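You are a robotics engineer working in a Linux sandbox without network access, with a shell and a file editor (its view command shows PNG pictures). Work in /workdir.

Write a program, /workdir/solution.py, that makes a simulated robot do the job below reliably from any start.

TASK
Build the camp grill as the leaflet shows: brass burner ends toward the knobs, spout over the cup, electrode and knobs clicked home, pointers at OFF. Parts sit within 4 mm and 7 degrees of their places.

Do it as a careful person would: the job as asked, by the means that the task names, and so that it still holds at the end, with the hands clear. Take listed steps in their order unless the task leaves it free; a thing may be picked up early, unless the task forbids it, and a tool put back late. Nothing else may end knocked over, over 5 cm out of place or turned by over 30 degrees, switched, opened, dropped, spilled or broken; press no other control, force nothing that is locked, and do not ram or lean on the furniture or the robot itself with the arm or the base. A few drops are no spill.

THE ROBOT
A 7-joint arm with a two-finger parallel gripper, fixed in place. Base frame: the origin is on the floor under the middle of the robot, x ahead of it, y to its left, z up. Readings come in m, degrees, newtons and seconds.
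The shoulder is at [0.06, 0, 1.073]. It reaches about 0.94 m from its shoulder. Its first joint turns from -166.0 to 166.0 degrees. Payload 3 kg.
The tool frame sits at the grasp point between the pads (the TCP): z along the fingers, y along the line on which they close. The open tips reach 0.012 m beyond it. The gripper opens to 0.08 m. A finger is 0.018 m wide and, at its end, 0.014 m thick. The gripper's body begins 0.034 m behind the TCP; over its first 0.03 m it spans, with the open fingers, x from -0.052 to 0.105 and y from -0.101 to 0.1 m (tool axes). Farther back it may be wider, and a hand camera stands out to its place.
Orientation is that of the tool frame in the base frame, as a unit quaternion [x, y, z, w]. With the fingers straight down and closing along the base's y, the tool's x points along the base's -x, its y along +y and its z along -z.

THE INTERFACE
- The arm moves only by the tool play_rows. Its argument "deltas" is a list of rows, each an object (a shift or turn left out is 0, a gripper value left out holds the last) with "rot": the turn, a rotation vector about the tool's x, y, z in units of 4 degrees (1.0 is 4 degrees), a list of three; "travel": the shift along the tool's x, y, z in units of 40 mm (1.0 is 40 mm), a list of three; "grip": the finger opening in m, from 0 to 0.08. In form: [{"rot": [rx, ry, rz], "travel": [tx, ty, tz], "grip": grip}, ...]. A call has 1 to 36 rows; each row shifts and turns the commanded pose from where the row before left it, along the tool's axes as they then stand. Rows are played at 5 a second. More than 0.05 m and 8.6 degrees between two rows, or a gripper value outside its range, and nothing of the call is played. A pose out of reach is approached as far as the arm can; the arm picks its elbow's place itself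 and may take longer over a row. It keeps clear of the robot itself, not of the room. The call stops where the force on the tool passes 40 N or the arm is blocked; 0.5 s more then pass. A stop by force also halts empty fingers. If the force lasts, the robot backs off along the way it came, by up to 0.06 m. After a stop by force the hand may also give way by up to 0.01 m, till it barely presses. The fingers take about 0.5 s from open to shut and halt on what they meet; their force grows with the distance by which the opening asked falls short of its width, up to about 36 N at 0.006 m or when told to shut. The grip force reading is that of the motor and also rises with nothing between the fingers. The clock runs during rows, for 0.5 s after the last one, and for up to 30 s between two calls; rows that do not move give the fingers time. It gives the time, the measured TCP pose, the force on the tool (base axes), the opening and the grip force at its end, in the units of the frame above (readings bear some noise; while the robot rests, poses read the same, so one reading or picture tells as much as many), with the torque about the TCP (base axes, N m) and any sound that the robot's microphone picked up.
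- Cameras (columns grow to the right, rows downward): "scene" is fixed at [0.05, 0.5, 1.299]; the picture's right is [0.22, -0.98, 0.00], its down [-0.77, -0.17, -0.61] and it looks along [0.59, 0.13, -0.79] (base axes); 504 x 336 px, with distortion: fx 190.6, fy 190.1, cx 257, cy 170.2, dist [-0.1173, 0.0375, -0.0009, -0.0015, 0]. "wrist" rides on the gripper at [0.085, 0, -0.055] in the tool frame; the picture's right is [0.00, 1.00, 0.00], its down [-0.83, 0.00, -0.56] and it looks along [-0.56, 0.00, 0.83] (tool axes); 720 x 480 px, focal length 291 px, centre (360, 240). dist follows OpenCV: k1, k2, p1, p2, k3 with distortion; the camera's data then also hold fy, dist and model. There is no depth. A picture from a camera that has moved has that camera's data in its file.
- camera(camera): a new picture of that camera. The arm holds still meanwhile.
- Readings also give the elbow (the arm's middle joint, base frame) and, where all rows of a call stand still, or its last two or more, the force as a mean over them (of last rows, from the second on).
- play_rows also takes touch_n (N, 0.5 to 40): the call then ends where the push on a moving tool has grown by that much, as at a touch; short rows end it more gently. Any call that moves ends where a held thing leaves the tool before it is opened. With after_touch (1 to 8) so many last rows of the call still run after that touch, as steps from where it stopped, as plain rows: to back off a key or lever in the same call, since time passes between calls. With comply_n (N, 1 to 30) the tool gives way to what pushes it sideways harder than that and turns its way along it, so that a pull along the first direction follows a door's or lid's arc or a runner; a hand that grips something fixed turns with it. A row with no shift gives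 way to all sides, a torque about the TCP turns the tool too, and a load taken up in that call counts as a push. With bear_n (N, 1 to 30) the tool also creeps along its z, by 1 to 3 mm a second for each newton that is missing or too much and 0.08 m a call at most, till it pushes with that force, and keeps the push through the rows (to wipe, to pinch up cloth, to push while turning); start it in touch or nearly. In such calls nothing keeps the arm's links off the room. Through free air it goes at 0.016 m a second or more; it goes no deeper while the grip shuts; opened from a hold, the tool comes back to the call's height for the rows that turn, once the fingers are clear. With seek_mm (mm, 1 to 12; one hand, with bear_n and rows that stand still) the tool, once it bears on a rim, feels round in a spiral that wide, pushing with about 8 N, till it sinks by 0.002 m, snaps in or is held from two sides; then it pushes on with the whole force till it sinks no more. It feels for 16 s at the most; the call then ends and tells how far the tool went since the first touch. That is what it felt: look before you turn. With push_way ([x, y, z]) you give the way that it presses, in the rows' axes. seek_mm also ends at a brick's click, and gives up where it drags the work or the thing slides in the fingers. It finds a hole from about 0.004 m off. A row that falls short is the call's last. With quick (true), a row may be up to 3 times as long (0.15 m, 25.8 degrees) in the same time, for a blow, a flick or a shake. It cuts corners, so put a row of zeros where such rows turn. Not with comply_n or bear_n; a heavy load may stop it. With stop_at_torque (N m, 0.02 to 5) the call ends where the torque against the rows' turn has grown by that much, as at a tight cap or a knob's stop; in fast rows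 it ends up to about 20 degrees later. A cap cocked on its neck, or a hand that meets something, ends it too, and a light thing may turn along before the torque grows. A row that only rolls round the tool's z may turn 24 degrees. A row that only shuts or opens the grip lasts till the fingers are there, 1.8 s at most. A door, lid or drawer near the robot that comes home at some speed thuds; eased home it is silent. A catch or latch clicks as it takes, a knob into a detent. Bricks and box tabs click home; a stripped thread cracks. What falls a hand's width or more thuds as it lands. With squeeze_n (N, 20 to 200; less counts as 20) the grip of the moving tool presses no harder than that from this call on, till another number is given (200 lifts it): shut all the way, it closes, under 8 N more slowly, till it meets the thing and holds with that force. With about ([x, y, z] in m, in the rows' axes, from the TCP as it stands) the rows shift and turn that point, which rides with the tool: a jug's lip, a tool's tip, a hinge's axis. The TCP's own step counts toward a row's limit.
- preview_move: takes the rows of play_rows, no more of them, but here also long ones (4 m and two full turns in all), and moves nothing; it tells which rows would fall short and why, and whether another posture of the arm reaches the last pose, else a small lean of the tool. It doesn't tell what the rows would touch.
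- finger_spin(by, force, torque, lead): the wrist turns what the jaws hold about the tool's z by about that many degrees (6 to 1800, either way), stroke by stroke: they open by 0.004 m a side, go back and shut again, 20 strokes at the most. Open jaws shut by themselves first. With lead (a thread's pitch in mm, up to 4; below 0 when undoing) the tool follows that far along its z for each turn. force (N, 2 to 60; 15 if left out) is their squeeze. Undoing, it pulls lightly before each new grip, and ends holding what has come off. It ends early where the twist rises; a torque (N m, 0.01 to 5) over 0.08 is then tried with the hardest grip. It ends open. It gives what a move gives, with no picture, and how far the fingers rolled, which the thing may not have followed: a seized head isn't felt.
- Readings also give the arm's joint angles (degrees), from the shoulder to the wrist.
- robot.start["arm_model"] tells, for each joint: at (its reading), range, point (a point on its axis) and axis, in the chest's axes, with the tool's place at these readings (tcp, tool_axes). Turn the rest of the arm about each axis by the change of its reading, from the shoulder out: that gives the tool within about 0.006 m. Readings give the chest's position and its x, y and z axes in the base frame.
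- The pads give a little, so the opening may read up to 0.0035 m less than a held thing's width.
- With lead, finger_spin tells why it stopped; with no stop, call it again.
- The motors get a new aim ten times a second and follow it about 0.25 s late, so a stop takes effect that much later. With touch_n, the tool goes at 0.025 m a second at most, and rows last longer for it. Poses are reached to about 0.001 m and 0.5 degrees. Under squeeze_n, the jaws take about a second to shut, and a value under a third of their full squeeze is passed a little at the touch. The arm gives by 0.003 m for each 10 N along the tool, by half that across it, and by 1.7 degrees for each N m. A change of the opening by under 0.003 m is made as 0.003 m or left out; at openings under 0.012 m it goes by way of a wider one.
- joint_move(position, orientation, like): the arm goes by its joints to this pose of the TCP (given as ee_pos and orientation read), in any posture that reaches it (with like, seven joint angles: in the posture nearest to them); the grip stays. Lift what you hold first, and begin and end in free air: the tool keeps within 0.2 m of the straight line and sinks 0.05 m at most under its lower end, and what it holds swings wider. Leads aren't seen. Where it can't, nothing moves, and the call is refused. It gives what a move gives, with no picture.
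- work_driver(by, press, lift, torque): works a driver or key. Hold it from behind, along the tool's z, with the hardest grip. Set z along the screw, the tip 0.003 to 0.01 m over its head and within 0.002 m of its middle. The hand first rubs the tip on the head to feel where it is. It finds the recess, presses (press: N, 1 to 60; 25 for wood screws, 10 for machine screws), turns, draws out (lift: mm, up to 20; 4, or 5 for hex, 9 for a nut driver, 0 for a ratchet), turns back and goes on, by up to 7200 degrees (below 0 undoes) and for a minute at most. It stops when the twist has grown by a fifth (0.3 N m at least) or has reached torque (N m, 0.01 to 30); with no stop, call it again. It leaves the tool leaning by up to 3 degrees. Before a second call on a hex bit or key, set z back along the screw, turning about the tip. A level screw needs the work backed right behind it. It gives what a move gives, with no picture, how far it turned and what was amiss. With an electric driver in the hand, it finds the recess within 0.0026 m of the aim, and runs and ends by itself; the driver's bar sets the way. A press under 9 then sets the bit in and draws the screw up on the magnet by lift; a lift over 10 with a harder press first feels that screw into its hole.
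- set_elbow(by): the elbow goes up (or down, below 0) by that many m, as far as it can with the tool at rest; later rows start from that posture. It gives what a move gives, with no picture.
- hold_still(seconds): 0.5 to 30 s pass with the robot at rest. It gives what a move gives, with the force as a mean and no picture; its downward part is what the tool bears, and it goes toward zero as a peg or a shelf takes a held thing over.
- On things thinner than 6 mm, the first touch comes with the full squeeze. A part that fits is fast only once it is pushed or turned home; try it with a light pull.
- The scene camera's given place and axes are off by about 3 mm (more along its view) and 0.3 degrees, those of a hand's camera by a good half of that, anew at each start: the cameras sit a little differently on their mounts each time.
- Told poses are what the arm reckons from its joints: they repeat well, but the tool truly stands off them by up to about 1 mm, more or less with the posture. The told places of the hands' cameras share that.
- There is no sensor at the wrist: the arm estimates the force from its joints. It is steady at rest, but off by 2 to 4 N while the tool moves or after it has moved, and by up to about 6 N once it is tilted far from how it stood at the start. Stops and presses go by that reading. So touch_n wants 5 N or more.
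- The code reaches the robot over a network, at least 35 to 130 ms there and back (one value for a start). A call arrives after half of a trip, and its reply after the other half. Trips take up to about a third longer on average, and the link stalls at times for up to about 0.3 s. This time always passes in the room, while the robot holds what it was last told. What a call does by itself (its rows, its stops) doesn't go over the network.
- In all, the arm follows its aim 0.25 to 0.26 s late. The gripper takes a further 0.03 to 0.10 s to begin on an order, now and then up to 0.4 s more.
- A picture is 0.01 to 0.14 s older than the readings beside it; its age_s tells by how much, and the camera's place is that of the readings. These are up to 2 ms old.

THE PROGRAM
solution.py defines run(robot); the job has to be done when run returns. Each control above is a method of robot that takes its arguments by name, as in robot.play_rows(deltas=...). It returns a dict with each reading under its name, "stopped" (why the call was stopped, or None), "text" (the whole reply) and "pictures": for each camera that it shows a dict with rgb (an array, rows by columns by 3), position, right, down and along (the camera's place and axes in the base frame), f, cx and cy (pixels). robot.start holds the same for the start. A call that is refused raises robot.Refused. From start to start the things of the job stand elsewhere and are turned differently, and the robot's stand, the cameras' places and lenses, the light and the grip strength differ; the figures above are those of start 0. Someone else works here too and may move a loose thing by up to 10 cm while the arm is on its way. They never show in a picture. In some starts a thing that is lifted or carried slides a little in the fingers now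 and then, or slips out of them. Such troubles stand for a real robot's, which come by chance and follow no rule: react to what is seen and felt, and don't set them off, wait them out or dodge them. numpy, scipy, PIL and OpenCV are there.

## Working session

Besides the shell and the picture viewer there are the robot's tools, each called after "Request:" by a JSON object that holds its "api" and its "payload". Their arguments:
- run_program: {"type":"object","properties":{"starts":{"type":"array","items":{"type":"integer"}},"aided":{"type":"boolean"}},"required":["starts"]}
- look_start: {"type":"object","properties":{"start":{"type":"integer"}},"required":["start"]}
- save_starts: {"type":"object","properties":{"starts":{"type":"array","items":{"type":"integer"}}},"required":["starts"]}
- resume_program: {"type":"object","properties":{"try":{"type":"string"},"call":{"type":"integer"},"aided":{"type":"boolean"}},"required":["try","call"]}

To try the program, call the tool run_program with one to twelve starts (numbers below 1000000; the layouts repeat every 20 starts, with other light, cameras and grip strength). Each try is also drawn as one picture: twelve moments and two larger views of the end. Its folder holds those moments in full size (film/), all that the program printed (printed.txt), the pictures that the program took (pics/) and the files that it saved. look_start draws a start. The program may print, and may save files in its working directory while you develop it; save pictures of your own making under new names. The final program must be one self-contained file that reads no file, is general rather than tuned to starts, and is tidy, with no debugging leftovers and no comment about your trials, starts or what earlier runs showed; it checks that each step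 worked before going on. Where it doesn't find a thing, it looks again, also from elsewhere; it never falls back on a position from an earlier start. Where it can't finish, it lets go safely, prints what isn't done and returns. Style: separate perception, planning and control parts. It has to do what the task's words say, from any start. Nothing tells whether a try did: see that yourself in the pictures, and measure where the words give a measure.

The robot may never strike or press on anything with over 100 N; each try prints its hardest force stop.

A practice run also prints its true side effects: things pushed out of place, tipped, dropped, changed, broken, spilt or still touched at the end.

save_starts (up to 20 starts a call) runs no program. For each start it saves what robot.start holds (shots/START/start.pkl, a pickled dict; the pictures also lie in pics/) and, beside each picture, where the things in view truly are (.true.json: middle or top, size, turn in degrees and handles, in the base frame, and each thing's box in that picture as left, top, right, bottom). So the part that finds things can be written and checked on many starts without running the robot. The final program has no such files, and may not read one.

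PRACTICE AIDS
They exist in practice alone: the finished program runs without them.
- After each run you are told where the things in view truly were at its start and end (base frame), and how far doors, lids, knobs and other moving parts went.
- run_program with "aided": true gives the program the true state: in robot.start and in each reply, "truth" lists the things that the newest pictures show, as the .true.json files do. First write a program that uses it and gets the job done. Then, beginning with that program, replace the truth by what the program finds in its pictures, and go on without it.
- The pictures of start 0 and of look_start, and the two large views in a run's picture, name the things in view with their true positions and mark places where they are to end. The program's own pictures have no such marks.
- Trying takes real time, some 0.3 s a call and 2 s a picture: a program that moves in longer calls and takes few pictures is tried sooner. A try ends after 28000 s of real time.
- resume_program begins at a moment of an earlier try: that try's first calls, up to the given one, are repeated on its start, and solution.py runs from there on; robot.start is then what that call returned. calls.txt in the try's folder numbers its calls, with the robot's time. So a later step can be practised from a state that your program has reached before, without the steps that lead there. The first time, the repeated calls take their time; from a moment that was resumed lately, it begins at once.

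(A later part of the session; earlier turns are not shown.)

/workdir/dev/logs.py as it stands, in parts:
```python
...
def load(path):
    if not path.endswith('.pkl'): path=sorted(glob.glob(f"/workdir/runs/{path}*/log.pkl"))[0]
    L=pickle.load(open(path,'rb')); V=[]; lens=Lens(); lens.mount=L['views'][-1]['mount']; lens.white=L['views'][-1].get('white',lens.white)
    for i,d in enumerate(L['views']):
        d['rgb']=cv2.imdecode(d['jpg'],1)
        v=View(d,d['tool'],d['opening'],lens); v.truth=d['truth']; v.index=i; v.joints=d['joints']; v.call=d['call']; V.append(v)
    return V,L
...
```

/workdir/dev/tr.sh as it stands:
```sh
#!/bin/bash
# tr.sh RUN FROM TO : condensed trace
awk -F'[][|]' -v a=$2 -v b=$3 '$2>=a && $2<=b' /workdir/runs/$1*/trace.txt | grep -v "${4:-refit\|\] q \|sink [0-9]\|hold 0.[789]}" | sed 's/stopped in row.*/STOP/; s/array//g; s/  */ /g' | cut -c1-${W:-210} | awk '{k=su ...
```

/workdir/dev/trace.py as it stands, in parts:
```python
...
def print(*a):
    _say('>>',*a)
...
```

```bash
cd /workdir; W=190 dev/tr.sh 034_start5 55 215 "sink [0-9]\|hold 0.[789]" | cut -c1-190
```

```text
[56|v12] hold 0.62 [0. 0. 0. 0. 0. 0.] o4.2 F [ 2. -2.2 -4.2]
[58|v12] DROP cooking plate 1.00 [425.5 393. 910.9]
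[60|v12] >> let go on purpose: cooking plate
[60|v12] RECOVER let go on purpose: cooking plate None [375.2 372.4 984.6] None
[76|v15] stray cooking plate [('0.37', ([286.4, 269. , 794.6]), '135 152'), ('-0.20', ([414.8, 368.6, 836.3]), '135 178')] TRUE [([0.29, 0.272, 0.787], -45.0, 28)]
[88|v18] stray cooking plate [('0.42', ([286.4, 269.1, 794.5]), '135 152')] TRUE [([0.29, 0.272, 0.787], -45.0, 28)]
[88|v18] refit firebox 0.59 [ 0.1 -0.1 0.1 -0. -0. 0. ] z740.1
[88|v18] refit plate tray 0.66 [-0.1 0.2 0. 0. 0. 0.1] z740.4
[88|v18] refit burner tray 0.70 [ 0.1 -0.1 -0. -0. -0. 0. ] z740.2
[88|v18] refit knob 0.66 [-0.3 -0.3 0.1 0. -0. -1.7] z744.1
[88|v18] refit electrode 0.90 [-0.5 0. -0.1 0. 1.2 -0. ] z750.5
[112|v24] refit firebox 0.64 [-0.1 0.1 -0. 0. -0. 0. ] z740.1
[112|v24] refit plate tray 0.66 [-0.2 0.2 -0.1 0. 0. 0.1] z740.3
[112|v24] refit burner tray 0.74 [-0.1 0.2 -0.1 0. 0. -0. ] z740.1
[112|v24] refit long wind guard 0.64 [-0.8 0.4 -0.2 0. 0. -0. ] z744.1
[112|v24] refit short wind guard 0.67 [-0.6 0.1 -0.1 -0. -0. -0. ] z744.3
[112|v24] refit short wind guard 0.65 [ 0.2 0.3 -0.1 0. 0. 0. ] z744.3
[112|v24] refit grease cup 0.65 [ 0.3 -0. -0.1 -0. -0. -0.1] z743.9
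[112|v24] refit knob 0.66 [ 0.3 0.3 -0.2 -0. -0. 1.4] z743.9
[112|v24] refit knob 0.70 [-0.2 -0.1 -0.1 0. -0. -1.8] z743.9
[112|v24] refit electrode 0.85 [ 0.5 0. 0.3 0. -1.1 0. ] z750.6
[112|v24] refit flame shield 0.81 [-0. -0.3 -0.4 0. -0. -0. ] z743.6
[112|v24] refit flame shield 0.83 [-0. -0.1 -0.3 0. -0. -0. ] z743.6
[112|v24] refit burner 0.91 [ 0.3 0.1 -0.2 0. -0. -0. ] z743.8
[112|v24] refit burner 0.84 [ 0.1 0.1 -0. 0. -0. -0.1] z744.0
[112|v24] stray cooking plate [('0.79', ([289.3, 272.2, 787. ]), '-45 28'), ('-0.04', ([-25.6, 366.1, 765. ]), '135 172'), ('-0.09', ([ 6.7, 950.3, 747.1]), '-53 171')] TRUE [([0.29, 0.272, 
[124|v27] stray cooking plate [('0.61', ([289. , 272.3, 786.9]), '-45 28')] TRUE [([0.289, 0.273, 0.787], -45.0, 28)]
[132|v29] refit firebox 0.80 [ 0.2 0.3 0.3 -0. -0. 0. ] z740.4
[132|v29] refit plate tray 0.62 [-0.3 0.2 -0.1 -0. 0.1 -0. ] z740.1
[132|v29] refit burner tray 0.80 [ 0.4 0.1 0. -0. 0. 0. ] z740.1
[132|v29] refit grease cup 0.75 [-0. -0.6 -0.2 -0. 0. 0.1] z743.8
[132|v29] refit electrode 0.78 [ 0.6 -0. -0.5 -0. -1.2 0. ] z750.6
[132|v29] refit cooking plate 0.64 [-0.3 -0.2 -0.1 0. 0.1 0.1] z777.3
[132|v29] plan cooking plate ('6.4 o17.9 w3.9', ([-5.7, 86.6, 33.3]), 'h-45', 'p28', None, ('plate tray', None, 0))
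[132|v29] hindrance None
[132|v29] plan cooking plate ('6.4 o17.9 w3.9', ([-5.7, 86.6, 33.3]), 'h-45', 'p28', None, ('plate tray', None, 0))
[136|v30] refit cooking plate 0.68 [-0.4 -0.2 0. -0. 0. 0. ] z777.2
[136|v30] plan cooking plate ('6.4 o17.9 w3.9', ([-5.7, 86.6, 33.3]), 'h-45', 'p28', None, ('plate tray', None, 0))
[140|v31] refit cooking plate 0.65 [ 0.3 -0. 0.2 0. -0.1 -0. ] z777.4
[140|v31] plan cooking plate ('6.4 o17.9 w3.9', ([-5.7, 86.6, 33.2]), 'h-45', 'p28', None, ('plate tray', None, 0))
[147|v31] closed o4.2 F [-0.2 -2.9 1.1]
[150|v32] hold 0.52 [-3.5 -0.5 12.9 0.1 -0. 0.5] o6.0 F [ 2.3 -0.4 -4.9]
[152|v32] >> a part slipped from the fingers
[152|v32] RECOVER a part slipped from the fingers None [337.1 329.5 932. ] STOP
[169|v35] stray cooking plate [('0.67', ([299.2, 285.8, 793.8]), '-43 30'), ('-0.18', ([442. , 401.4, 836.5]), '-43 177')] TRUE [([0.299, 0.286, 0.794], -43.0, 30)]
[180|v37] q [ 18 -8 38 167 22 8 -12]
[182|v38] stray cooking plate [('0.44', ([299. , 286. , 793.4]), '-43 30')] TRUE [([0.273, 0.251, 0.769], -23.0, 27)]
[182|v38] refit firebox 0.42 [-0.1 -0.2 -0.3 -0. 0. -0. ] z740.1
[182|v38] refit plate tray 0.64 [ 0.2 -0.1 0.2 -0. 0. -0.1] z740.3
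[182|v38] refit burner tray 0.65 [-0.3 -0.1 -0.1 0. -0. -0. ] z740.1
[182|v38] refit grease cup 0.77 [-0.1 0.2 0.2 0. -0. 0.2] z744.0
[182|v38] refit knob 0.64 [-0.1 -0.2 0.1 0. -0. 3.1] z743.9
[182|v38] refit electrode 0.80 [-0.5 -0. -0.8 -0. 1.6 -0. ] z750.5
[199|v41] q [ 61 24 29 97 -22 75 -31]
[204|v42] q [ 56 -7 32 134 -7 64 -38]
[210|v44] refit firebox 0.67 [ 0.1 -0. 0. 0. -0. 0. ] z740.1
[210|v44] refit plate tray 0.64 [ 0.1 -0. -0.2 -0. 0. 0. ] z740.1
[210|v44] refit burner tray 0.79 [ 0. 0.2 0. -0. -0. -0. ] z740.1
[210|v44] refit leaflet 0.60 [ 0.1 -0.1 -0. 0. 0. -0. ] z740.0
[210|v44] refit long wind guard 0.67 [ 0.1 0.2 -0.6 0. 0. 0. ] z743.5
[210|v44] refit short wind guard 0.71 [ 0.5 0.4 -0. -0. 0. 0.2] z744.2
[210|v44] refit short wind guard 0.67 [-0.1 0.4 -0.3 -0. 0. 0.2] z744.0
[210|v44] refit grease cup 0.69 [ 0.9 -1.1 0.1 -0. -0. -0.8] z744.0
[210|v44] refit knob 0.65 [ 0.1 0.1 0.1 0. 0. -4.8] z744.1
[210|v44] refit knob 0.66 [-0. -0.1 -0.1 0. 0. 3.2] z743.7
[210|v44] refit electrode 0.83 [-0.4 0. 1.2 0. 0.1 -0. ] z750.5
[210|v44] refit flame shield 0.86 [-0. -0.2 0.1 0. -0. 0. ] z743.7
[210|v44] refit flame shield 0.93 [-0. -0.3 -0.2 0. 0. 0. ] z743.4
[210|v44] refit burner 0.90 [ 0.4 0.3 -0.2 0. -0. 0. ] z743.6
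[210|v44] refit burner 0.91 [ 0. 0.2 0.1 0. -0. -0.1] z744.1
[210|v44] stray cooking plate [('0.20', ([425.5, -92.4, 756.1]), '135 172'), ('-0.12', ([572.3, 60.2, 768.6]), '135 162'), ('-0.18', ([-33. , 927.7, 768.7]), '-45 179')] TRUE [([0.273, 0.251
[210|v44] >> no cooking plate was found
[210|v44] RECOVER no cooking plate was found None [ 337. 349.3 1006.1] None
```

```bash
cd /workdir/dev; export OMP_NUM_THREADS=1; python3 mv.py 3 0.7 034_start5:13 034_start5:26 034_start5:32 034_start5:34 034_start5:37 034_start5:38 034_start5:39 034_start5:44 034_start5:47; ls ../runs/034_start5 ../runs/034_start5/film
```

```text
../runs/034_start5:
calls.txt
film
film.png
log.pkl
pics
printed.txt
solution.py
trace.txt

../runs/034_start5/film:
00_0s.png
01_37s.png
02_53s.png
03_90s.png
04_116s.png
05_137s.png
06_211s.png
07_281s.png
08_367s.png
09_503s.png
10_628s.png
11_744s.png
```

View /workdir/tmp/a.png

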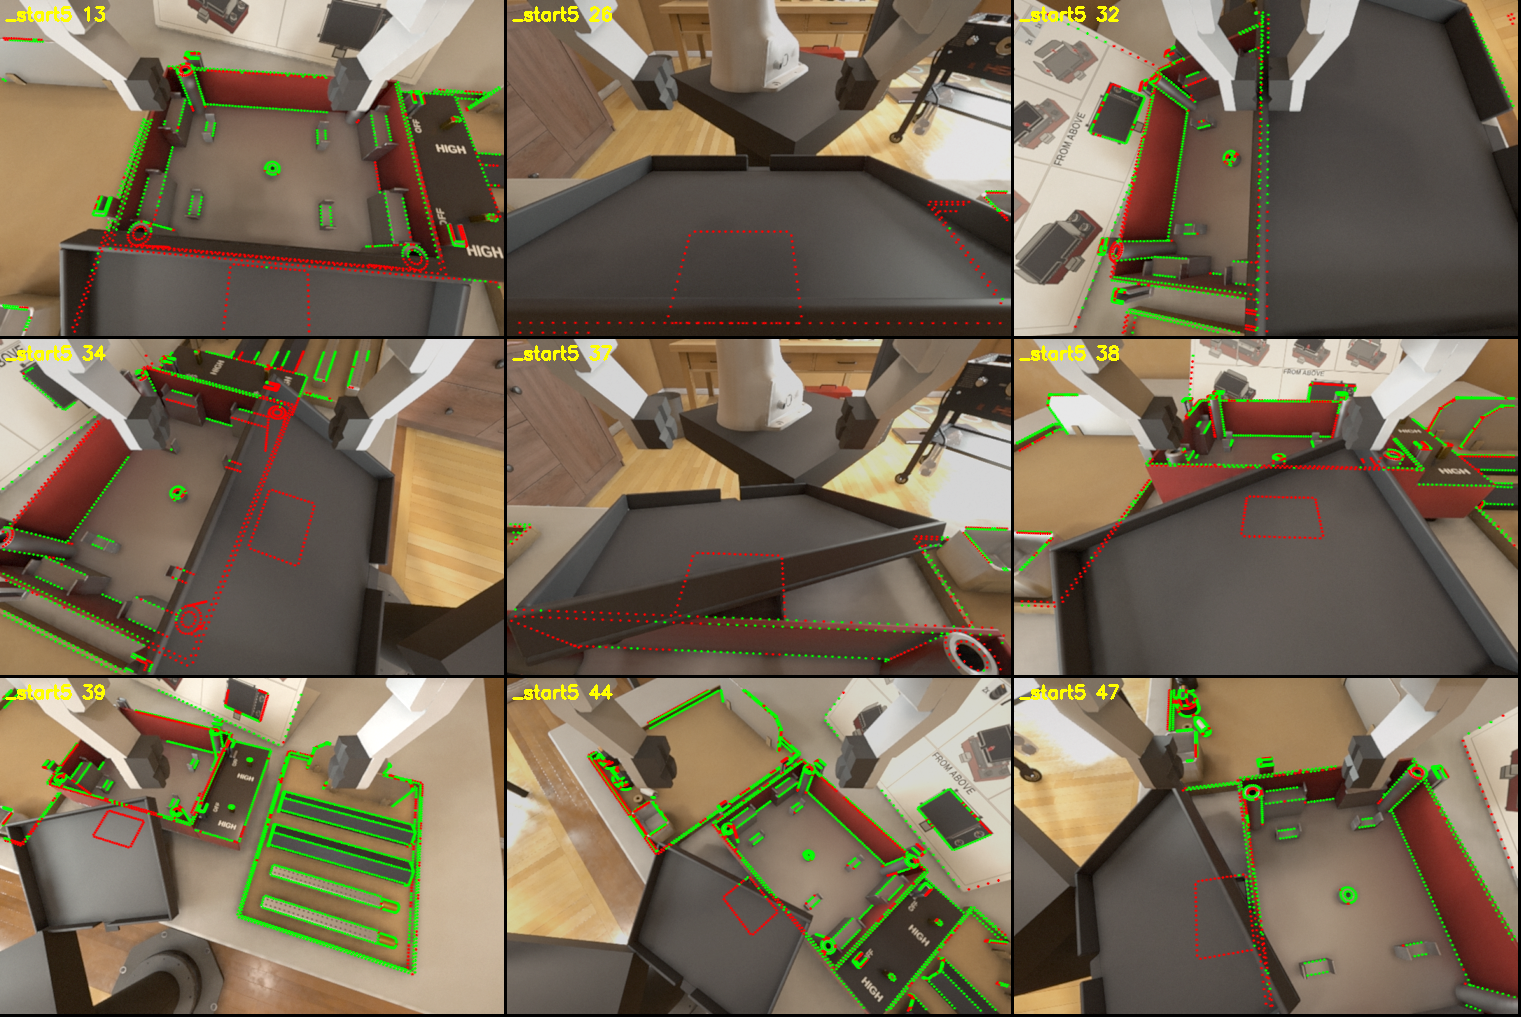

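```bash
cd /workdir; W=170 dev/tr.sh 034_start11 55 360 "refit\|\] q \|sink [0-9]" | cut -c1-170 | head -50; echo; W=170 dev/tr.sh 034_start9 55 160 "refit [^c]\|\] q \|sink [0-9]" | cut -c1-170 | head -30; cat dev/pb.py dev/mkcases2.py
```

```text
[56|v12] hold 0.68 [0. 0. 0. 0. 0. 0.] o4.8 F [ 1.1 0.6 -6.7]
[58|v12] DROP cooking plate 1.00 [409.3 319. 909.5]
[60|v12] >> let go on purpose: cooking plate
[60|v12] RECOVER let go on purpose: cooking plate None [359.3 299. 984.1] None
[77|v15] stray cooking plate [('0.32', ([269. , 197. , 793.4]), '135 151'), ('-0.21', ([426.1, 304.2, 836.7]), '-45 171')] TRUE [([0.272, 0.199, 0.786], -45.0, 28)]
[89|v18] stray cooking plate [('0.39', ([269.3, 196.6, 793.5]), '135 151')] TRUE [([0.272, 0.199, 0.786], -45.0, 28)]
[115|v24] stray cooking plate [('0.79', ([271.8, 199.3, 786.6]), '-45 28'), ('-0.09', ([603.6, 23.7, 765.1]), '134 176'), ('-0.25', ([139.2, 423.9, 800.4]), '-46 164')] T
[128|v27] stray cooking plate [('0.67', ([272.3, 199.6, 786. ]), '-45 28')] TRUE [([0.272, 0.2, 0.786], -45.0, 28)]
[136|v29] plan cooking plate ('7.6 o17.9 w3.9', ([ 1. , 86.6, 33. ]), 'h-45', 'p38', None, ('plate tray', None, 0))
[136|v29] hindrance None
[136|v29] plan cooking plate ('7.6 o17.9 w3.9', ([ 1. , 86.6, 33. ]), 'h-45', 'p38', None, ('plate tray', None, 0))
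[144|v31] plan cooking plate ('7.6 o17.9 w3.9', ([ 1. , 86.6, 32.9]), 'h-45', 'p38', None, ('plate tray', None, 0))
[151|v31] closed o4.4 F [0.6 1.5 1.6]
[154|v32] hold 0.25 [ 0. 0. -0. 0. 0. 0.] o6.7 F [ 0.3 -0.6 -4.4]
[156|v32] >> a part slipped from the fingers
[156|v32] RECOVER a part slipped from the fingers None [284.1 289.7 920.2] STOP
[172|v35] stray cooking plate [('-0.17', ([259.6, 211.7, 792.2]), '-37 28'), ('-0.06', ([203.6, 438.8, 780.8]), '-135 164'), ('-0.15', ([396.1, 303.9, 846.6]), '141 171')
[198|v41] stray cooking plate [('0.64', ([270.9, 214.6, 790.9]), '140 25'), ('-0.07', ([602.8, 25.4, 777.6]), '135 176'), ('-0.23', ([360.9, 117.1, 797.5]), '140 153')] T
[211|v44] stray cooking plate [('0.60', ([260.2, 201.3, 782.8]), '-40 25')] TRUE [([0.26, 0.201, 0.783], -40.0, 25)]
[219|v46] plan cooking plate ('6.2 o17.3 w3.3', ([116.5, 24.3, 39.4]), 'h50', 'p15', None, ('plate tray', None, 0))
[219|v46] hindrance None
[219|v46] plan cooking plate ('6.2 o17.3 w3.3', ([116.5, 24.3, 39.4]), 'h50', 'p15', None, ('plate tray', None, 0))
[227|v48] plan cooking plate ('6.2 o17.3 w3.3', ([116.5, 24.3, 39.5]), 'h50', 'p15', None, ('plate tray', None, 0))
[234|v48] closed o4.1 F [0.5 0.8 0.9]
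[237|v49] hold 0.27 [0. 0. 0. 0. 0. 0.] o4.8 F [-2.6 1.1 -4.8]
[239|v49] >> a part slipped from the fingers
[239|v49] RECOVER a part slipped from the fingers None [323.3 196.9 892.9] STOP
[255|v52] stray cooking plate [('0.60', ([249.6, 212.8, 792.4]), '149 21'), ('-0.18', ([424.7, 285.8, 828.2]), '-45 176')] TRUE [([0.244, 0.198, 0.786], -32.0, 20)]
[269|v55] stray cooking plate [('0.47', ([249.9, 213. , 792.1]), '149 21')] TRUE [([0.246, 0.197, 0.786], -32.0, 20)]
[279|v57] plan cooking plate ('6.0 o18.1 w4.1', ([-116.9, -2.3, 34.1]), 'h58', 'p15', None, ('plate tray', None, 0))
[279|v57] hindrance None
[279|v57] plan cooking plate ('6.0 o18.1 w4.1', ([-116.9, -2.3, 34.1]), 'h58', 'p15', None, ('plate tray', None, 0))
[284|v58] plan cooking plate ('6.0 o17.9 w3.9', ([-117. , -3.5, 35.8]), 'h57', 'p15', None, ('plate tray', None, 0))
[288|v59] plan cooking plate ('6.0 o17.9 w3.9', ([-117. , -3.4, 35.8]), 'h58', 'p15', None, ('plate tray', None, 0))
[295|v59] closed o4.1 F [3.6 2.6 0.5]
[298|v60] hold 0.37 [-0.6 -0.1 -0.1 0. -0.2 0.1] o4.8 F [-0.5 0.4 -4.7]
[300|v60] >> a part slipped from the fingers
[300|v60] RECOVER a part slipped from the fingers None [313.9 195.8 885.9] STOP
[316|v63] stray cooking plate [('-0.13', ([529.7, 17.8, 780.7]), '-49 165'), ('-0.26', ([222.4, 181.6, 791.2]), '158 162'), ('-0.11', ([412.3, 280.7, 835.9]), '146 170')]
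[341|v69] stray cooking plate [('0.68', ([225.7, 175.1, 783.1]), '-25 17'), ('-0.09', ([133.2, 474.2, 786.6]), '-46 175'), ('-0.35', ([543.9, 26.2, 791.4]), '135 179')] T
[355|v72] stray cooking plate [('-1.04', ([225.7, 175.2, 783.1]), '-25 16')] TRUE [([0.237, 0.131, 0.755], -47.0, 0)]
[355|v72] >> no cooking plate was found
[355|v72] RECOVER no cooking plate was found None [243.2 214.8 852.9] None

[55|v11] closed o4.0 F [ 0.6 -1.4 0.6]
[56|v11] swing 1 -40 [ -0.9 -15.9 60.4 40.1 0. -0.1] o4.0 F [ 0.3 -1.5 -6.8] None
[59|v12] hold 0.81 [0. 0. 0. 0. 0. 0.] o4.0 F [-1.1 -0.8 -6.7]
[61|v12] DROP cooking plate 1.00 [372.4 291.2 909.6]
[63|v12] >> let go on purpose: cooking plate
[63|v12] RECOVER let go on purpose: cooking plate None [336.8 325.4 984.6] None
[79|v15] stray cooking plate [('0.45', ([328.8, 330.1, 835.3]), '-135 176'), ('0.15', ([420.9, 217.1, 829.8]), '-138 40'), ('-0.10', ([257.9, 483.5, 775.1]), '-144 150')]
[92|v18] stray cooking plate [('0.51', ([328.9, 330.2, 835.2]), '-135 176')] TRUE [([0.328, 0.331, 0.827], 45.0, 4)]
[92|v18] refit cooking plate 0.67 [ 0.1 0. -0.1 0. -0. 0. ] z850.9
[102|v20] refit cooking plate 0.70 [-0. -0.2 0.2 -0. 0. -0. ] z850.6
[102|v20] plan cooking plate ('15.7 o2.0 w2.0', ([ 0., -5., -3.]), 'h0', 'p0', 17, None)
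[102|v20] hindrance None
[102|v20] plan cooking plate ('15.7 o2.0 w2.0', ([ 0., -5., -3.]), 'h0', 'p0', 17, None)
[107|v21] refit cooking plate 0.72 [0.1 0.2 0. 0. 0. 0. ] z850.6
[107|v21] plan cooking plate ('15.7 o2.0 w2.0', ([ 0., -5., -3.]), 'h0', 'p0', 17, None)
[112|v22] refit cooking plate 0.66 [-0.2 0. -0.1 0. -0. -0. ] z850.8
[112|v22] plan cooking plate ('15.7 o2.0 w2.0', ([ 0., -5., -3.]), 'h0', 'p0', 17, None)
[116|v22] sink -5 err [ 0.2 0. -4.2] [ 0. -0.1 -0.1] F [ 1.3 -1.1 1.2] None
[119|v22] plan cooking plate ('15.7 o2.0 w2.0', ([ 0., -5., -3.]), 'h0', 'p0', 17, None)
[124|v23] refit cooking plate 0.72 [ 0.1 0.1 -0. 0. 0. -0. ] z850.8
[124|v23] plan cooking plate ('15.7 o2.0 w2.0', ([ 0., -5., -3.]), 'h0', 'p0', 17, None)
[129|v24] refit cooking plate 0.70 [-0. -0. -0. -0. 0. 0.] z850.8
[129|v24] plan cooking plate ('15.7 o2.0 w2.0', ([ 0., -5., -3.]), 'h0', 'p0', 17, None)
[133|v24] sink -5 err [-0.3 0.8 -4.6] [-0. 0. -0.1] F [ 0.7 -0.4 -0.5] None
[136|v24] plan cooking plate ('15.7 o2.0 w2.0', ([ 0., -5., -3.]), 'h0', 'p0', 17, None)
[141|v25] refit cooking plate 0.72 [-0. -0.1 0.2 0. 0. -0. ] z850.6
[141|v25] plan cooking plate ('15.7 o2.0 w2.0', ([ 0., -5., -3.]), 'h0', 'p0', 17, None)
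[146|v26] refit cooking plate 0.67 [-0. 0.2 -0.2 -0. 0. -0. ] z850.8
[146|v26] plan cooking plate ('15.7 o2.0 w2.0', ([ 0., -5., -3.]), 'h0', 'p0', 17, None)
[150|v26] sink -5 err [ 0.4 -0.2 -4.8] [ 0.5 -0.2 -0.2] F [ 0.7 -0.7 0.7] None
# pb.py [pattern...] : plans for the fallen parts of the saved cases, in a world as it would be at that step
from bench import *
def staged(W,kind):
    fb=W.one(FIREBOX)
    for k in ORDER[:ORDER.index(kind)]:
        W.things=[t for t in W.things if t.kind is not k]+[Thing(k,fb.pose@s,i) for i,s in enumerate(k.seats)]
    W.things=[t for t in W.things if not(t.kind is kind and t.seat is None and (tilt_of(t.pose)>3 or t in W.lying_on(fb)))]
    W.things=[t for t in W.things if not(t.kind.grips and t.seat is None and t.kind is not ELECTRODE and (tilt_of(t.pose)>3 or t in W.lying_on(fb)))]
    return W
def settled(kind,pose):
    r=max(kind.rests,key=lambda r:(pose[:3,:3]@r[2,:3])[2]); top=pose[:3,:3]@r[2,:3]; low=apply(pose,kind.shape.hull)[:,2].min(); m=apply(pose,kind.shape.middle)
    return shift(*m[:2])@resting_on(low,kind.shape,turn(*unit(np.cross(top,UP))*np.degrees(np.arccos(min(1,top[2]))))@pose)
def play(P,W,t,show=True):
    out=[]
    for _ in range(5):
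        h=not is_roomy(P.seating(t)) and P.hindrance(t)
        if h: out.append('clear '+h.kind.name[:4]); W.things.remove(h); continue
        p=P.best_plan(t)
        if p is None: return out+['NOGRIP']
        tool=t.pose@p.grip.tool
        if p.way is not None:
            end=t.pose@p.way[-1]; out.append('slide%.0f'%gap(t.pose,end)[0]); t.pose=end
            t.pose=come_to_rest(t.kind,end); t.pose[2,3]-=P.relief(t).room(t.pose,t.kind.shape.skin(14),0)[0][0]
            continue
        out.append('flip '*bool(p.swing)+'%s(%.1f w%.0f+%.0f p%.0f)'%('seat' if p.place.seat is not None else p.place.host.kind.name[:7]+'%.0f'%tilt_of(p.place.pose),p.cost,p.grip.width,p.opening-p.grip.width,180-tilt_of(tool)))
        if p.place.seat is not None: return out
        t.pose=p.place.pose if p.place.host.kind is FIREBOX else shift(z=(p.place.host.pose@shift(z=p.place.host.kind.floor))[2,3]-apply(p.place.pose,t.kind.shape.hull)[:,2].min())@settled(t.kind,p.place.pose)
    return out+['LOOP']
def setup(name):
    n=pickle.load(open(f'/workdir/tmp/cases/{name}.pkl','rb')); kind=KN[n['kind']]
    W=World(); W.things=[Thing(KN[k],p,s) for k,p,s in n['world']]; staged(W,kind)
    t=Thing(kind,pickle.load(open(f'/workdir/tmp/true/{name}.pkl','rb')))
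    if kind.round: t.pose=max(turned_alike(kind,t.pose,2),key=lambda p:p[2,1])
    W.things=[o for o in W.things if not(o.kind is kind and overlap(kind.shape,o.pose,t.pose))]+[t]
    return n,W,Planner(Kinematics(*n['arm']),W),t
def one(name):
    n,W,P,t=setup(name); t0=time.process_time(); s=f"{name:9s} {t.kind.name[:5]} T{n['truth']['tilt']:<3d} {apply(inverse(W.one(FIREBOX).pose),t.middle).round().astype(int).tolist()} "
    if crowded(t.kind.shape,t.pose,W.others(t)): return s+'crowded'
    return s+' '.join(play(P,W,t))+' %.0fs'%(time.process_time()-t0)
if __name__=='__main__':
    cv2.setNumThreads(1)
    with mp.Pool(2) as Q:
        for s in Q.imap(one,names(sys.argv[1:])): print(s,flush=True)
# mkcases2.py RUN... : cases from the drops of a drop-harness or real run
from data import *
import re
KN={k.name:k for k in KD.values()}
for run in sys.argv[1:]:
    f=sorted(glob.glob(f'/workdir/runs/{run}*/trace.txt'))[0]; T=open(f).read().split('\n'); L=pickle.load(open(f.replace('trace.txt','log.pkl'),'rb')); num=0; run=f.split('/')[-2]
    for i,l in enumerate(T):
        m=re.match(r'\[(\d+)\|v(\d+)\] RECOVER (let go on purpose|a part slipped).*\[ *(.*?)\]',l)
        if not m: continue
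        v=int(m.group(2)); w=L['views'][v]
        if 'load' not in w: continue
        kind=KN[w['load'][0]]; mids=[apply(p,kind.shape.middle) for k,p,s in w['world'] if k==kind.name]; far=L['views'][v+1:v+4]
        c=[t for x in far[::-1] for t in x['truth'] or [] if KD.get(t['name']) is kind and all(np.linalg.norm(np.array(t['centre'])*1e3-q)>8 for q in mids)]
        if not c or c[0]['centre'][2]<.7: continue
        at=np.array(m.group(4).split(),float); t=min(c,key=lambda t:np.linalg.norm(np.array(t['centre'])*1e3-at)); ctr=np.array(t['centre'])*1e3
        def same(x): return any(u['name']==t['name'] and np.linalg.norm(np.array(u['centre'])*1e3-ctr)<2 for u in x['truth'] or [])
        close=[x for x in L['views'][v+4:v+30] if same(x) and 'load' not in x and np.linalg.norm((x['tool']@NOMINAL_MOUNT)[:3,3]-ctr)<215 and apply(inverse(x['tool']@NOMINAL_MOUNT),ctr)[2]>.85*np.linalg.norm((x['tool']@NOMINAL_MOUNT)[:3,3]-ctr)][:2]
        n=dict(kind=kind.name,at=at,point=np.array([*at[:2],760]),far=3,close=2,truth=t,world=far[-1]['world'],views=far+(close+far)[:2],mount=L['views'][-1]['mount'],white=L['views'][-1]['white'],arm=(L['start']['arm_model'],L['start']['chest position']),name=f"{run[:3]}_{run[9:]}_{num}"); num+=1
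        pickle.dump(n,open(f"/workdir/tmp/cases/{n['name']}.pkl",'wb')); fb=[p for k,p,s in n['world'] if k=='firebox'][0]
        print(n['name'],kind.name[:7],apply(inverse(fb),ctr).round().astype(int).tolist(),t['tilt'],len(close))
```

```bash
cd /workdir; grep -n "def plate_shape" -A22 src/20_models.py; cat src/40_world.py
```

```text
215:def plate_shape():
216-    """The spout points along -y; the origin is level with the ends of the four pins."""
217-    shape = Shape(4)
218-    shape.block((-117.7, 117.7), (-87.8, 87.8), (9, 12.7))
219-    shape.block((-12, 12), (-104, -87), (9, 12.5))
220-    shape.block((-117.7, 117.7), (84.4, 87.8), (12, 30))
221-    shape.line((-12, -88, 12.5), (-12, -104, 12.5), (12, -104, 12.5), (12, -88, 12.5))
222-    for side in SIDES:
223-        shape.block((114.4 * side, 117.7 * side), (-87.8, 87.8), (12, 30))
224-        shape.block((12 * side, 117.7 * side), (-87.8, -84.4), (12, 30))
225-        for x, y, z in ((117.7, 87.8, 30), (114.4, 84.4, 30), (114.4, 84.4, 12.7), (117.7, 87.8, 9)):
226-            shape.line((0, y, z), (x * side, y, z), (x * side, -y, z), (12 * side, -y, z))
227-    for x, y in POSTS:
228-        shape.rod((x, y, 0), (x, y, 9), 3, outline=False)
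229-    shape.paint("dark", (-100, -35, 35, 100), (-70, 0, 70), (13,))
230-    shape.paint("dark", (-6, 6), (-100, -95), (13,))
231-    return shape
232-
233-
234-def guard_shape(length):
235-    shape = Shape(3)
236-    half = length / 2
237-    profile = [(-half, 0), (-half, 52), (16 - half, 68), (half - 16, 68), (half, 52), (half, 0)]
# ----------------------------------------------------------------------------
# Perception: what stands where
# ----------------------------------------------------------------------------

SURELY_FOUND, FOUND, STILL_THERE, WORTH_A_LOOK, GONE = 0.58, 0.45, 0.38, 0.22, 0.17
HELD_FAST, WRENCHED = (0.3, 0.2, 0.4, 0.15, 0.15, 0.2), (0.4, 0.3, 1.0, 0.3, 1.0, 0.3)
SLID, PIVOTED = (0.05, 0.2, 2.0, 0.15, 0.05, 0.2), (0.05, 0.2, 0.1, 0.15, 2.0, 0.2)
UNMOVED, STANDING = (0.3, 0.3, 0.1, 0.02, 0.02, 0.05), (5, 5, 0.3, 0.05, 0.05, 4)
ASKEW = (5, 5, 3, 3, 3, 4)
ROUND_ABOUT = np.vstack([ring_points(np.zeros(3), UP, radius, count)[0] for radius, count in ((7, 6), (14, 10))])
WORK_AREA = (400.0, 380.0), 620.0
CLIPS = [(tray, guard, shift(x, y, TRAY_FLOOR)) for tray, guard, length
         in ((PLATE_TRAY, LONG_GUARD, 190), (BURNER_TRAY, SHORT_GUARD, 130)) for x, y in GUARD_CLIPS[length]]
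PACKED_IN = {PLATE: PLATE_TRAY, CUP: PLATE_TRAY, KNOB: PLATE_TRAY, ELECTRODE: PLATE_TRAY,
             SHIELD: BURNER_TRAY, BURNER: BURNER_TRAY}


def as_handed_over(kind):
    """A tray with the wind guards in its clips."""
    shape = Shape(4)
    shape.attach(kind.shape, frame(), True)
    for tray, guard, clip in CLIPS:
        if tray is kind:
            shape.attach(guard.shape, clip, True)
    return replace(kind, shape=shape)


@dataclass(eq=False)
class Thing:
    kind: Kind
    pose: np.ndarray
    seat: int = None            # the number of the kind's seat, once it is in place
    support: float = 0.0

    @property
    def middle(self):
        return apply(self.pose, self.kind.shape.middle)


class World:
    """The things on the table, as last seen."""

    def __init__(self):
        self.things = []
        self.filled = set()     # the seats that parts have been put in: (kind, number)

    def all(self, kind):
        return [thing for thing in self.things if thing.kind is kind]

    def one(self, kind):
        return next(iter(self.all(kind)), None)

    def loose(self, kind):
        return [thing for thing in self.all(kind) if thing.seat is None]

    def free_seats(self, kind):
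        return [seat for seat in range(len(kind.seats)) if all(thing.seat != seat for thing in self.all(kind))]

    def others(self, *left_out):
        return [(thing.kind.shape, thing.pose) for thing in self.things if thing not in left_out]

    def seat_pose(self, kind, seat):
        return self.one(FIREBOX).pose @ kind.seats[seat]

    def seated_in(self, thing):
        return [part for part in self.things if part.seat is not None and thing.kind is FIREBOX]

    def base_of(self, thing):
        return thing if thing.seat is None else self.one(FIREBOX)

    def lying_on(self, thing):
        """The loose parts whose middles are over the firebox, a tray or the plate."""
        if thing.kind is not FIREBOX and not thing.kind.floor:
            return []
        low, high = thing.kind.shape.hull.min(0), thing.kind.shape.hull.max(0) + (0, 0, 100)
        middles = {part: apply(inverse(thing.pose), part.middle) for part in self.things
                   if part.kind.grips and part.seat is None and part is not thing}
        return [part for part, middle in middles.items() if ((middle > low) & (middle < high)).all()]

    def place(self, thing, pose):
        """Notes a thing's new pose; the parts in it go along, and those on it if it has truly moved."""
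        for part in self.seated_in(thing) + self.lying_on(thing) * int(gap(pose, thing.pose)[0] > 2.5):
            part.pose = pose @ inverse(thing.pose) @ part.pose
        thing.pose = pose

    def scene(self, thing, marked=(PLATE,)):
        """The thing's shape, and what else there is. The firebox or a tray is one body with the parts in it."""
        is_tray = thing.kind in (PLATE_TRAY, BURNER_TRAY)
        parts, shape = self.lying_on(thing) if is_tray else self.seated_in(thing), Shape(4)
        for part in [thing, *parts]:
            shape.attach(part.kind.shape, inverse(thing.pose) @ part.pose, part is thing or is_tray or part.kind in marked)
        return shape, self.others(thing, *parts)

    def refit(self, thing, views, reach=8):
        """Fits a thing anew near where it was last seen; tells whether it is there."""
        def fitted(guess, slack, doubt, reach=reach):
            pose = fit_pose(views, shape, guess, slack, (reach, (reach + 3) / 2, 3, 2, 2), others)
            return support(views, shape, pose, others, 0.75) - doubt, pose

        (shape, others), is_part = self.scene(thing), bool(thing.kind.grips)
        guesses = [(thing.pose, 0.0)]
        if is_part and thing.kind.span > 180 and thing.seat is None:
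            guesses.append((half_turned(shape, thing.pose), 0.02))
        slacks = [(STANDING, 0.0), (ASKEW, 0.12)] if is_part else [(UNMOVED, 0.0), (STANDING, 0.06)]
        found = [fitted(guess, slack, doubt + handicap) for (guess, handicap), (slack, doubt) in product(guesses, slacks)]
        if is_part:
            found.append(fitted(thing.pose, STANDING, -0.01, 2.5))
        if max(quality for quality, _ in found) < SURELY_FOUND and reach > 4:
            found += [fitted(shift(*offset) @ thing.pose, STANDING, 0.1) for offset in ROUND_ABOUT]
            found += [fitted(raised(thing.pose, height), ASKEW, 0.12) for height in (-12, -6, 6, 12) if is_part]
        thing.support, pose = max(found, key=lambda entry: entry[0])
        if thing.support > STILL_THERE:
            self.place(thing, pose)
            if len(views) > 1 and any(part.kind is PLATE for part in self.seated_in(thing)):
                self._fit_under_plate(thing, views)
        return thing.support > STILL_THERE

    def refresh(self, thing, views):
        """Takes out a small error in a thing's pose, if the views show enough of it."""
        if self.in_view(thing, views):
            self.refit(thing, views, 4)

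    def _fit_under_plate(self, firebox, views):
        """The plate has play on its posts; views from several sides tell where the firebox itself is."""
        (shape, others), plate = self.scene(firebox, ()), self.one(PLATE)
        poses = [fit_pose(views, shape, firebox.pose @ shift(x, y), UNMOVED, (3, 2, 2), others, anchor=firebox.pose)
                 for x, y in grid_of((0, -2, 2), (0, -2, 2))]
        plate_pose = plate.pose
        self.place(firebox, max(poses, key=lambda pose: edge_support(views, shape, pose, others)[0]
                                - 0.02 * gap(pose, firebox.pose)[0]))
        plate.pose = plate_pose

    def add(self, kind, found, needed=FOUND):
        """Notes the finds that are good enough. One in a seat counts as seated, unless it has yet to be clicked home."""
        for quality, pose in found:
            if quality > needed and len(self.all(kind)) < kind.count:
                if not any(overlap(kind.shape, thing.pose, pose) for thing in self.all(kind)):
                    seats = [seat for seat in self.free_seats(kind) if self.sits_well(Thing(kind, pose, seat), 2)
                             and (not kind.push or (kind, seat) in self.filled)]
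                    self.things.append(Thing(kind, pose, *seats[:1]))

    def find_furnishings(self, views):
        """Finds the firebox, the leaflet and the two trays."""
        overview = Overview(views, *WORK_AREA, 4.0)
        for kind in (FIREBOX, LEAFLET):
            if not self.all(kind):
                self.add(kind, candidates(overview, kind, [shift(z=TABLE_TOP)], self.others(), 4))
        kinds = [kind for kind in (PLATE_TRAY, BURNER_TRAY) if not self.all(kind)]
        options = [candidates(overview, as_handed_over(kind), [shift(z=TABLE_TOP)], self.others(), 4) for kind in kinds]
        choices = [choice for choice in product(*options)
                   if len(choice) < 2 or not overlap(PLATE_TRAY.shape, choice[0][1], choice[1][1])]
        best = max(choices, key=lambda choice: sum(quality for quality, _ in choice), default=())
        for kind, (quality, pose) in zip(kinds, best):
            self.add(kind, [(quality + 0.1, pose)])

    def settle(self, thing, views):
        """Fits a tray or the leaflet closely, before anything has been taken from it."""
        shape, others = as_handed_over(thing.kind).shape, self.others(thing)
        poses = [fit_pose(views, shape, thing.pose @ shift(x, y), RESTING, (3, 2, 2), others)
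                 for x, y in grid_of((0, -3, 3), (0, -3, 3))]
        thing.pose = max(poses, key=lambda pose: edge_support(views, shape, pose, others)[0])

    def clips(self, kind):
        return [self.one(tray).pose @ clip for tray, guard, clip in CLIPS if guard is kind and self.all(tray)]

    def find_parts(self, views, needed=FOUND):
        """Looks for the parts that are missing, in and round the trays they are packed in."""
        for kind in self.missing():
            self.add(kind, ranked(views, kind, self.clips(kind), self.others()), needed)
        overviews = {tray: Overview(views, self.one(tray).pose[:3, 3], 300, 2.0)
                     for tray in (PLATE_TRAY, BURNER_TRAY) if self.all(tray)}
        for kind, tray in PACKED_IN.items():
            if tray in overviews and len(self.all(kind)) < kind.count:
                rests = [raised(rest, TABLE_TOP + TRAY_FLOOR) for rest in kind.packed]
                self.add(kind, candidates(overviews[tray], kind, rests, self.others()), needed)

    def missing(self):
        return [kind for kind in ORDER if len(self.all(kind)) < kind.count]

    def in_view(self, thing, views):
        shape, others = self.scene(thing)
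        return edge_support(views, shape, thing.pose, others)[1] > min(len(shape.points) / 2, 150)

    def is_gone(self, thing, view):
        """Whether the view shows the thing's place, but not the thing."""
        shape, others = self.scene(thing)
        return self.in_view(thing, [view]) and support([view], shape, thing.pose, others, 0.75) < GONE

    def find_moved(self, thing, views):
        """Looks for the firebox, a tray or the leaflet round where it stood; tells whether it was found."""
        shape, others = self.scene(thing)
        found = candidates(Overview(views, thing.pose[:3, 3], 360, 3.0), replace(thing.kind, shape=shape),
                           [shift(z=TABLE_TOP)], others if thing.kind is FIREBOX else [])
        found = [pose for quality, pose in found if gap(pose, thing.pose)[0] < 160 and quality > STILL_THERE]
        if found:
            turned = thing.kind.floor and gap(found[0], thing.pose)[1] > 90
            self.place(thing, found[0] @ turn(z=180 * bool(turned)))
        return bool(found)

    def strays(self, kind, views, centre, half_width, number, guesses=()):
        """Where a part may be that has fallen any way up on whatever is near: (support, pose), likeliest first."""
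        def borne(finds):
            return distinct(shape, [find for find in finds if relief.room(find[1], skin, 4)[0, 0] < 12])

        shape, others, relief = kind.shape, self.others(), Relief(self.others(*self.all(LEAFLET)), 0)
        views, skin, size = [unexplained(view, others) for view in views], shape.skin(6), np.ptp(shape.hull, axis=0).max()
        overview = Overview(views, centre, half_width + size / 2, 4.0 if size > 100 else 2.5)
        found = [entry for rest in kind.falls for entry in overview.fallen_poses(
            shape, rest, 360, relief, size > 100, 3 * number)]
        guesses = [*guesses, *self.clips(kind), *(self.one(FIREBOX).pose @ pose for pose in (*kind.seats, *kind.stands)),
                   *(pose for _, pose in sorted(found, key=merit, reverse=True)[:120])]
        finds = borne(weighed(views, shape, guess, others) for guess in guesses
                      if np.abs(apply(guess, shape.middle)[:2] - centre[:2]).max() < half_width)
        finds = borne(make_out(views, shape, pose, others) for _, pose in finds[:number])
        return [(support(views, shape, pose, others, 0.6) * min(1.0, evidence / 60),
                 max(turned_alike(kind, pose, 2), key=lambda alike: alike[2, 1]) if kind.round else pose) for evidence, pose in finds]

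    def as_noted(self, thing, views):
        return self.refit(thing, views) and self.sits_well(thing)

    def sits_well(self, thing, within=3.5):
        """Whether a part that was seated is still near enough to its seat."""
        if thing.seat is None:
            return True
        shape, seat = thing.kind.shape, self.seat_pose(thing.kind, thing.seat)
        angle = min(gap(thing.pose, pose)[1] for pose in turned_alike(thing.kind, seat, 2))
        return np.linalg.norm(thing.middle - apply(seat, shape.middle)) < within and angle < 6


def find_in_hand(view, shape, expected):
    """How well the picture bears out a held thing, and its pose in the tool frame.

    It may have slid down or pivoted; one picture tells these apart only if each is tried by itself first.
    """
    def fitted(x, z, angle, slack, doubt):
        guess = pivot @ shift(x, 0, z) @ turn(y=angle) @ inverse(pivot) @ view.tool @ expected
        pose = fit_pose([view], shape, guess, slack, (4, 4, 3, 2, 2), pivot=pivot)
        return support([view], shape, pose, colourless=0.75) - doubt, inverse(view.tool) @ pose

    pivot = view.tool @ turn(y=np.degrees(np.arctan2(-view.tool[2, 0], -view.tool[2, 2])))
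    found = [fitted(0, 0, 0, HELD_FAST, 0.0), *(fitted(0, z, 0, SLID, 0.07) for z in (-4, -2, 1, 2.5, 4, 6, 8, 10, 12)),
             *(fitted(0, 0, angle, PIVOTED, 0.1) for angle in (-12, -8, -5, -2.5, 2.5, 5, 8, 12))]
    if max(found, key=merit)[0] < 0.65:
        found += [fitted(x, z, angle, WRENCHED, 0.15 + abs(x) / 100)
                  for x, z, angle in grid_of((0, -2.5, 2.5, -5, 5, -8, 8), (-3, 0, 3, 6), (-12, -6, 0, 6, 12))]
        found += [fitted(0, 0, angle * side, WRENCHED, 0.15) for angle in range(16, 60, 5) for side in SIDES]
    return max(found, key=merit)
```

```bash
cd /workdir/dev; export OMP_NUM_THREADS=1; python3 mkcases2.py 034_start3 034_start5 034_start9 034_start11 034_start16; ls ../tmp/cases | wc -l; python3 - <<'E'
import pickle,glob
for f in sorted(glob.glob('/workdir/tmp/cases/*.pkl')):
    n=pickle.load(open(f,'rb'))
    if 'plate' in n['kind']: print(n['name'],n['truth']['tilt'],n['truth']['centre'])
E
cat mktrue.py bench.py; cat ../src/27_relief.py
```

```text
034_3_0 cooking [340, -17, 20] 1 2
034_5_0 cooking [-10, -165, 47] 28 2
034_5_1 cooking [-14, -149, 54] 30 1
034_9_0 cooking [-1, 43, 87] 4 2
034_11_0 cooking [-11, -166, 46] 28 2
034_11_1 cooking [-19, -164, 47] 27 0
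034_11_2 cooking [-31, -187, 46] 20 2
034_11_3 cooking [-30, -208, 47] 28 0
034_16_0 cooking [-305, -57, 24] 3 2
147
034_11_0 28 [0.272, 0.199, 0.786]
034_11_1 27 [0.269, 0.206, 0.787]
034_11_2 20 [0.244, 0.198, 0.786]
034_11_3 28 [0.229, 0.183, 0.787]
034_16_0 3 [0.081, 0.548, 0.764]
034_3_0 1 [0.221, 0.656, 0.76]
034_5_0 28 [0.29, 0.272, 0.787]
034_5_1 30 [0.299, 0.286, 0.794]
034_9_0 4 [0.328, 0.331, 0.827]
from bench import *
def one(name):
    n,W,kind,far,close=case(name); t=n['truth']; c=shift(*np.array(t['centre'])*1e3); back=shift(*-kind.shape.middle); V=far+close; O=W.others()
    G=[turn(z=a)@turn(x=t['tilt'])@turn(z=b) for a in range(0,360,4) for b in (range(0,360,4) if t['tilt']>1 else (0,))]
    lim=2.1 if t['tilt']>1 else 2.1
    G=[g for g in G if abs(wrap(2*(yaw_of(g)-t['yaw'])))<2*lim or (abs(g[2,0])>.9 and abs(wrap(4*(yaw_of(g@turn(z=90))-t['yaw'])))<4*lim)]
    if kind in (BURNER,SHIELD,LONG_GUARD,SHORT_GUARD): G=[g for g in G if abs(g[2,0])<.7]
    def ev(p,V,reach=2.5):
        _,_,off,w=match_all(V,kind.shape,p,reach,O); return (np.sqrt(w)*np.exp(-(off/(reach/2))**2)-.3).sum()*(.4+colour_support(V,kind.shape,p,O)*(kind in(BURNER,)))
    G=sorted((c@g@back for g in G),key=lambda p:-ev(p,close,4))[:8]
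    G=[fit_pose(V,kind.shape,g,(.3,.3,.3,1,1,1),(4,3,2,2),O) for g in G]
    p=max(G,key=lambda p:ev(p,V)); pickle.dump(p,open(f'/workdir/tmp/true/{name}.pkl','wb'))
    U=[unexplained(v,O) for v in V]
    return f"{name:9s} {kind.name[:5]} T{t['tilt']:<4d} t{tilt_of(p):.0f} d{np.linalg.norm(apply(p,kind.shape.middle)-c[:3,3]):.1f} far %.2f %d"%edge_support(U[:3],kind.shape,p,O)+' close %.2f %d'%edge_support(U[3:],kind.shape,p,O)+' col %.2f %.2f'%(colour_support(far,kind.shape,p,O),colour_support(close,kind.shape,p,O))
if __name__=='__main__':
    os.makedirs('/workdir/tmp/true',exist_ok=True); cv2.setNumThreads(1)
    with mp.Pool(2) as P:
        for s in P.imap(one,names(sys.argv[1:])): print(s,flush=True)
# bench.py [pattern...] : finding of fallen parts on the saved cases
from data import *
import multiprocessing as mp, os
KN={k.name:k for k in KD.values()}
def case(name):
    n=pickle.load(open(f'/workdir/tmp/cases/{name}.pkl','rb')); lens=Lens(); lens.mount=n['mount']; lens.white=n['white']; V=[]
    for i,d in enumerate(n['views']):
        d['rgb']=cv2.imdecode(d['jpg'],1); v=View(d,d['tool'],d['opening'],lens); v.index=i; V.append(v)
    W=World(); W.things=[Thing(KN[k],p,s) for k,p,s in n['world']]
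    return n,W,KN[n['kind']],V[:n['far']],V[n['far']:]
def names(pats):
    out=[]
    for f in sorted(glob.glob('/workdir/tmp/cases/*.pkl')):
        nm=os.path.basename(f)[:-4]; n=pickle.load(open(f,'rb'))
        if n['close'] and (not pats or any(nm.startswith(p) or (not p[0].isdigit() and p in n['kind']) for p in pats)): out.append((n['kind'],nm))
    return [nm for _,nm in sorted(out)]
def err(kind,p,T):
    d=np.linalg.norm(apply(p,kind.shape.middle)-apply(T,kind.shape.middle))
    alike=turned_alike(kind,T,5)+([T@turn(z=180)] if kind is KNOB else [])
    return d,min(gap(p,q)[1] for q in alike)
def one(name):
    n,W,kind,far,close=case(name); T=pickle.load(open(f'/workdir/tmp/true/{name}.pkl','rb')); t0=time.process_time()
    D=[p for q,p in W.strays(kind,far,n['point'],170,4)]; O=W.others(); U=[unexplained(v,O) for v in far]
    s=f"{name[4:]:6s} {kind.name[:5]} T{n['truth']['tilt']:<4d}E{weighed(U,kind.shape,T,O)[0]:.0f} "+' '.join('[%.0f %.2f d%.0f]'%(weighed(U,kind.shape,p,O)[0],support(U,kind.shape,p,O,.6),err(kind,p,T)[0]) for p in D[:2])
    near=[k for k,p in enumerate(D) if err(kind,p,T)[0]<45]
    if near:
        q,p=W.strays(kind,close+far,apply(D[near[0]],kind.shape.middle),45,1,[D[near[0]]])[0]; d,a=err(kind,p,T); s+=' #%d -> %.2f d%.1f a%.0f'%(near[0],q,d,a)+' BAD'*int(d>2.5 or a>8)
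        pickle.dump(p,open(f'/workdir/tmp/poses/{name}.pkl','wb'))
    else: s+=' MISSED'
    return s+f' {time.process_time()-t0:.0f}s'
if __name__=='__main__':
    os.makedirs('/workdir/tmp/poses',exist_ok=True); cv2.setNumThreads(1)
    with mp.Pool(2) as P:
        for s in P.imap(one,names(sys.argv[1:])): print(s,flush=True)
# ----------------------------------------------------------------------------
# Geometry: free space above the table
# ----------------------------------------------------------------------------

class Relief:
    """How high things stand over each square mm. What is above it can also leave straight up."""

    BORDER = 90

    def __init__(self, things, heading):
        local = [(shape, turn(z=-heading) @ pose) for shape, pose in things]
        outline = np.vstack([apply(pose, shape.hull) for shape, pose in local])[:, :2]
        corner = outline.min(0) - self.BORDER
        self.to_map = shift(*-corner) @ turn(z=-heading)
        heights = np.full((outline.max(0) + self.BORDER - corner).astype(int), TABLE_TOP, np.float32)
        for shape, pose in things:
            for planes, corners in zip(shape.planes, shape.corners):
                self._stamp(heights, planes @ inverse(self.to_map @ pose), apply(self.to_map @ pose, corners))
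        self.maps = {0: heights}

    @staticmethod
    def _stamp(heights, planes, corners):
        low, high = np.floor(corners.min(0)).astype(int), np.ceil(corners.max(0)).astype(int) + 1
        x, y = np.ogrid[low[0]:high[0], low[1]:high[1]]
        top, bottom = corners[:, 2].max() + 0 * (x + y), corners[:, 2].min() + 0 * (x + y)
        for a, b, c, d in planes:
            level = (0.3 * np.hypot(a, b) - d - a * x - b * y) / (c if abs(c) > 1e-6 else 1e-6)
            top, bottom = (np.minimum(top, level), bottom) if c > -1e-6 else (top, np.maximum(bottom, level))
        patch = heights[low[0]:high[0], low[1]:high[1]]
        patch[:] = np.maximum(patch, np.where(top >= bottom, top, 0))

    def _heights(self, x, y, margin):
        """The height at these places of the map, with all things widened by the margin."""
        if margin not in self.maps:
            self.maps[margin] = cv2.dilate(self.maps[0], np.ones((2 * margin + 1,) * 2, np.uint8))
        rows, columns = self.maps[0].shape
        return self.maps[margin].take(np.clip(x + 0.5, 0, rows - 1).astype(np.int32) * columns
                                      + np.clip(y + 0.5, 0, columns - 1).astype(np.int32))

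    def room(self, poses, points, *margins):
        """For each margin and pose, how far the points stay above things widened by that margin."""
        poses, points = (self.to_map @ np.reshape(poses, (-1, 4, 4))).astype(np.float32), np.float32(points).T
        rooms = []
        for some in np.array_split(poses, len(poses) * points.shape[1] // 200000 + 1):
            x, y, z = (some[:, :3, :3] @ points + some[:, :3, 3:]).transpose(1, 0, 2)
            rooms.append([(z - self._heights(x, y, margin)).min(1) for margin in margins])
        return np.hstack(rooms)

    def dropped(self, spots, feet, margin, settles):
        """The poses of a body let down over each spot; one that settles tips till it is lowest."""
        centres = np.float32(apply(self.to_map, np.c_[spots, np.zeros(len(spots))])).T
        offsets, feet = np.float32(feet @ self.to_map[:3, :3].T), np.float32(feet)
        lifts = self._heights(offsets[:, :1] + centres[0], offsets[:, 1:2] + centres[1], margin) - feet[:, 2:]
        heights, slopes = lifts.max(0), np.zeros((len(spots), 2), np.float32)
        uneven = np.flatnonzero(np.ptp(lifts + feet[:, 2:], axis=0) > 2 if settles else [])
        lifts, along = lifts[:, uneven], np.float32(np.linalg.svd(feet[:, :2])[2])
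        for step, way in product((0.3, 0.2, 0.1, 0.05, 0.025), (along[0], -along[0], along[1], -along[1])):
            tipped_lifts = lifts - (feet[:, :2] @ (step * way))[:, None]
            lower = tipped_lifts.max(0) < heights[uneven] - 0.1
            lifts[:, lower] = tipped_lifts[:, lower]
            heights[uneven[lower]] = lifts[:, lower].max(0)
            slopes[uneven[lower]] += step * way
        poses = np.tile(np.eye(4), (len(spots), 1, 1))
        poses[:, :3, 3] = np.c_[spots, heights]
        if len(uneven):
            poses[uneven, :3, :3] = Rotation.from_rotvec(np.c_[slopes[uneven, ::-1] * (1, -1), 0 * uneven]).as_matrix()
        return poses
```

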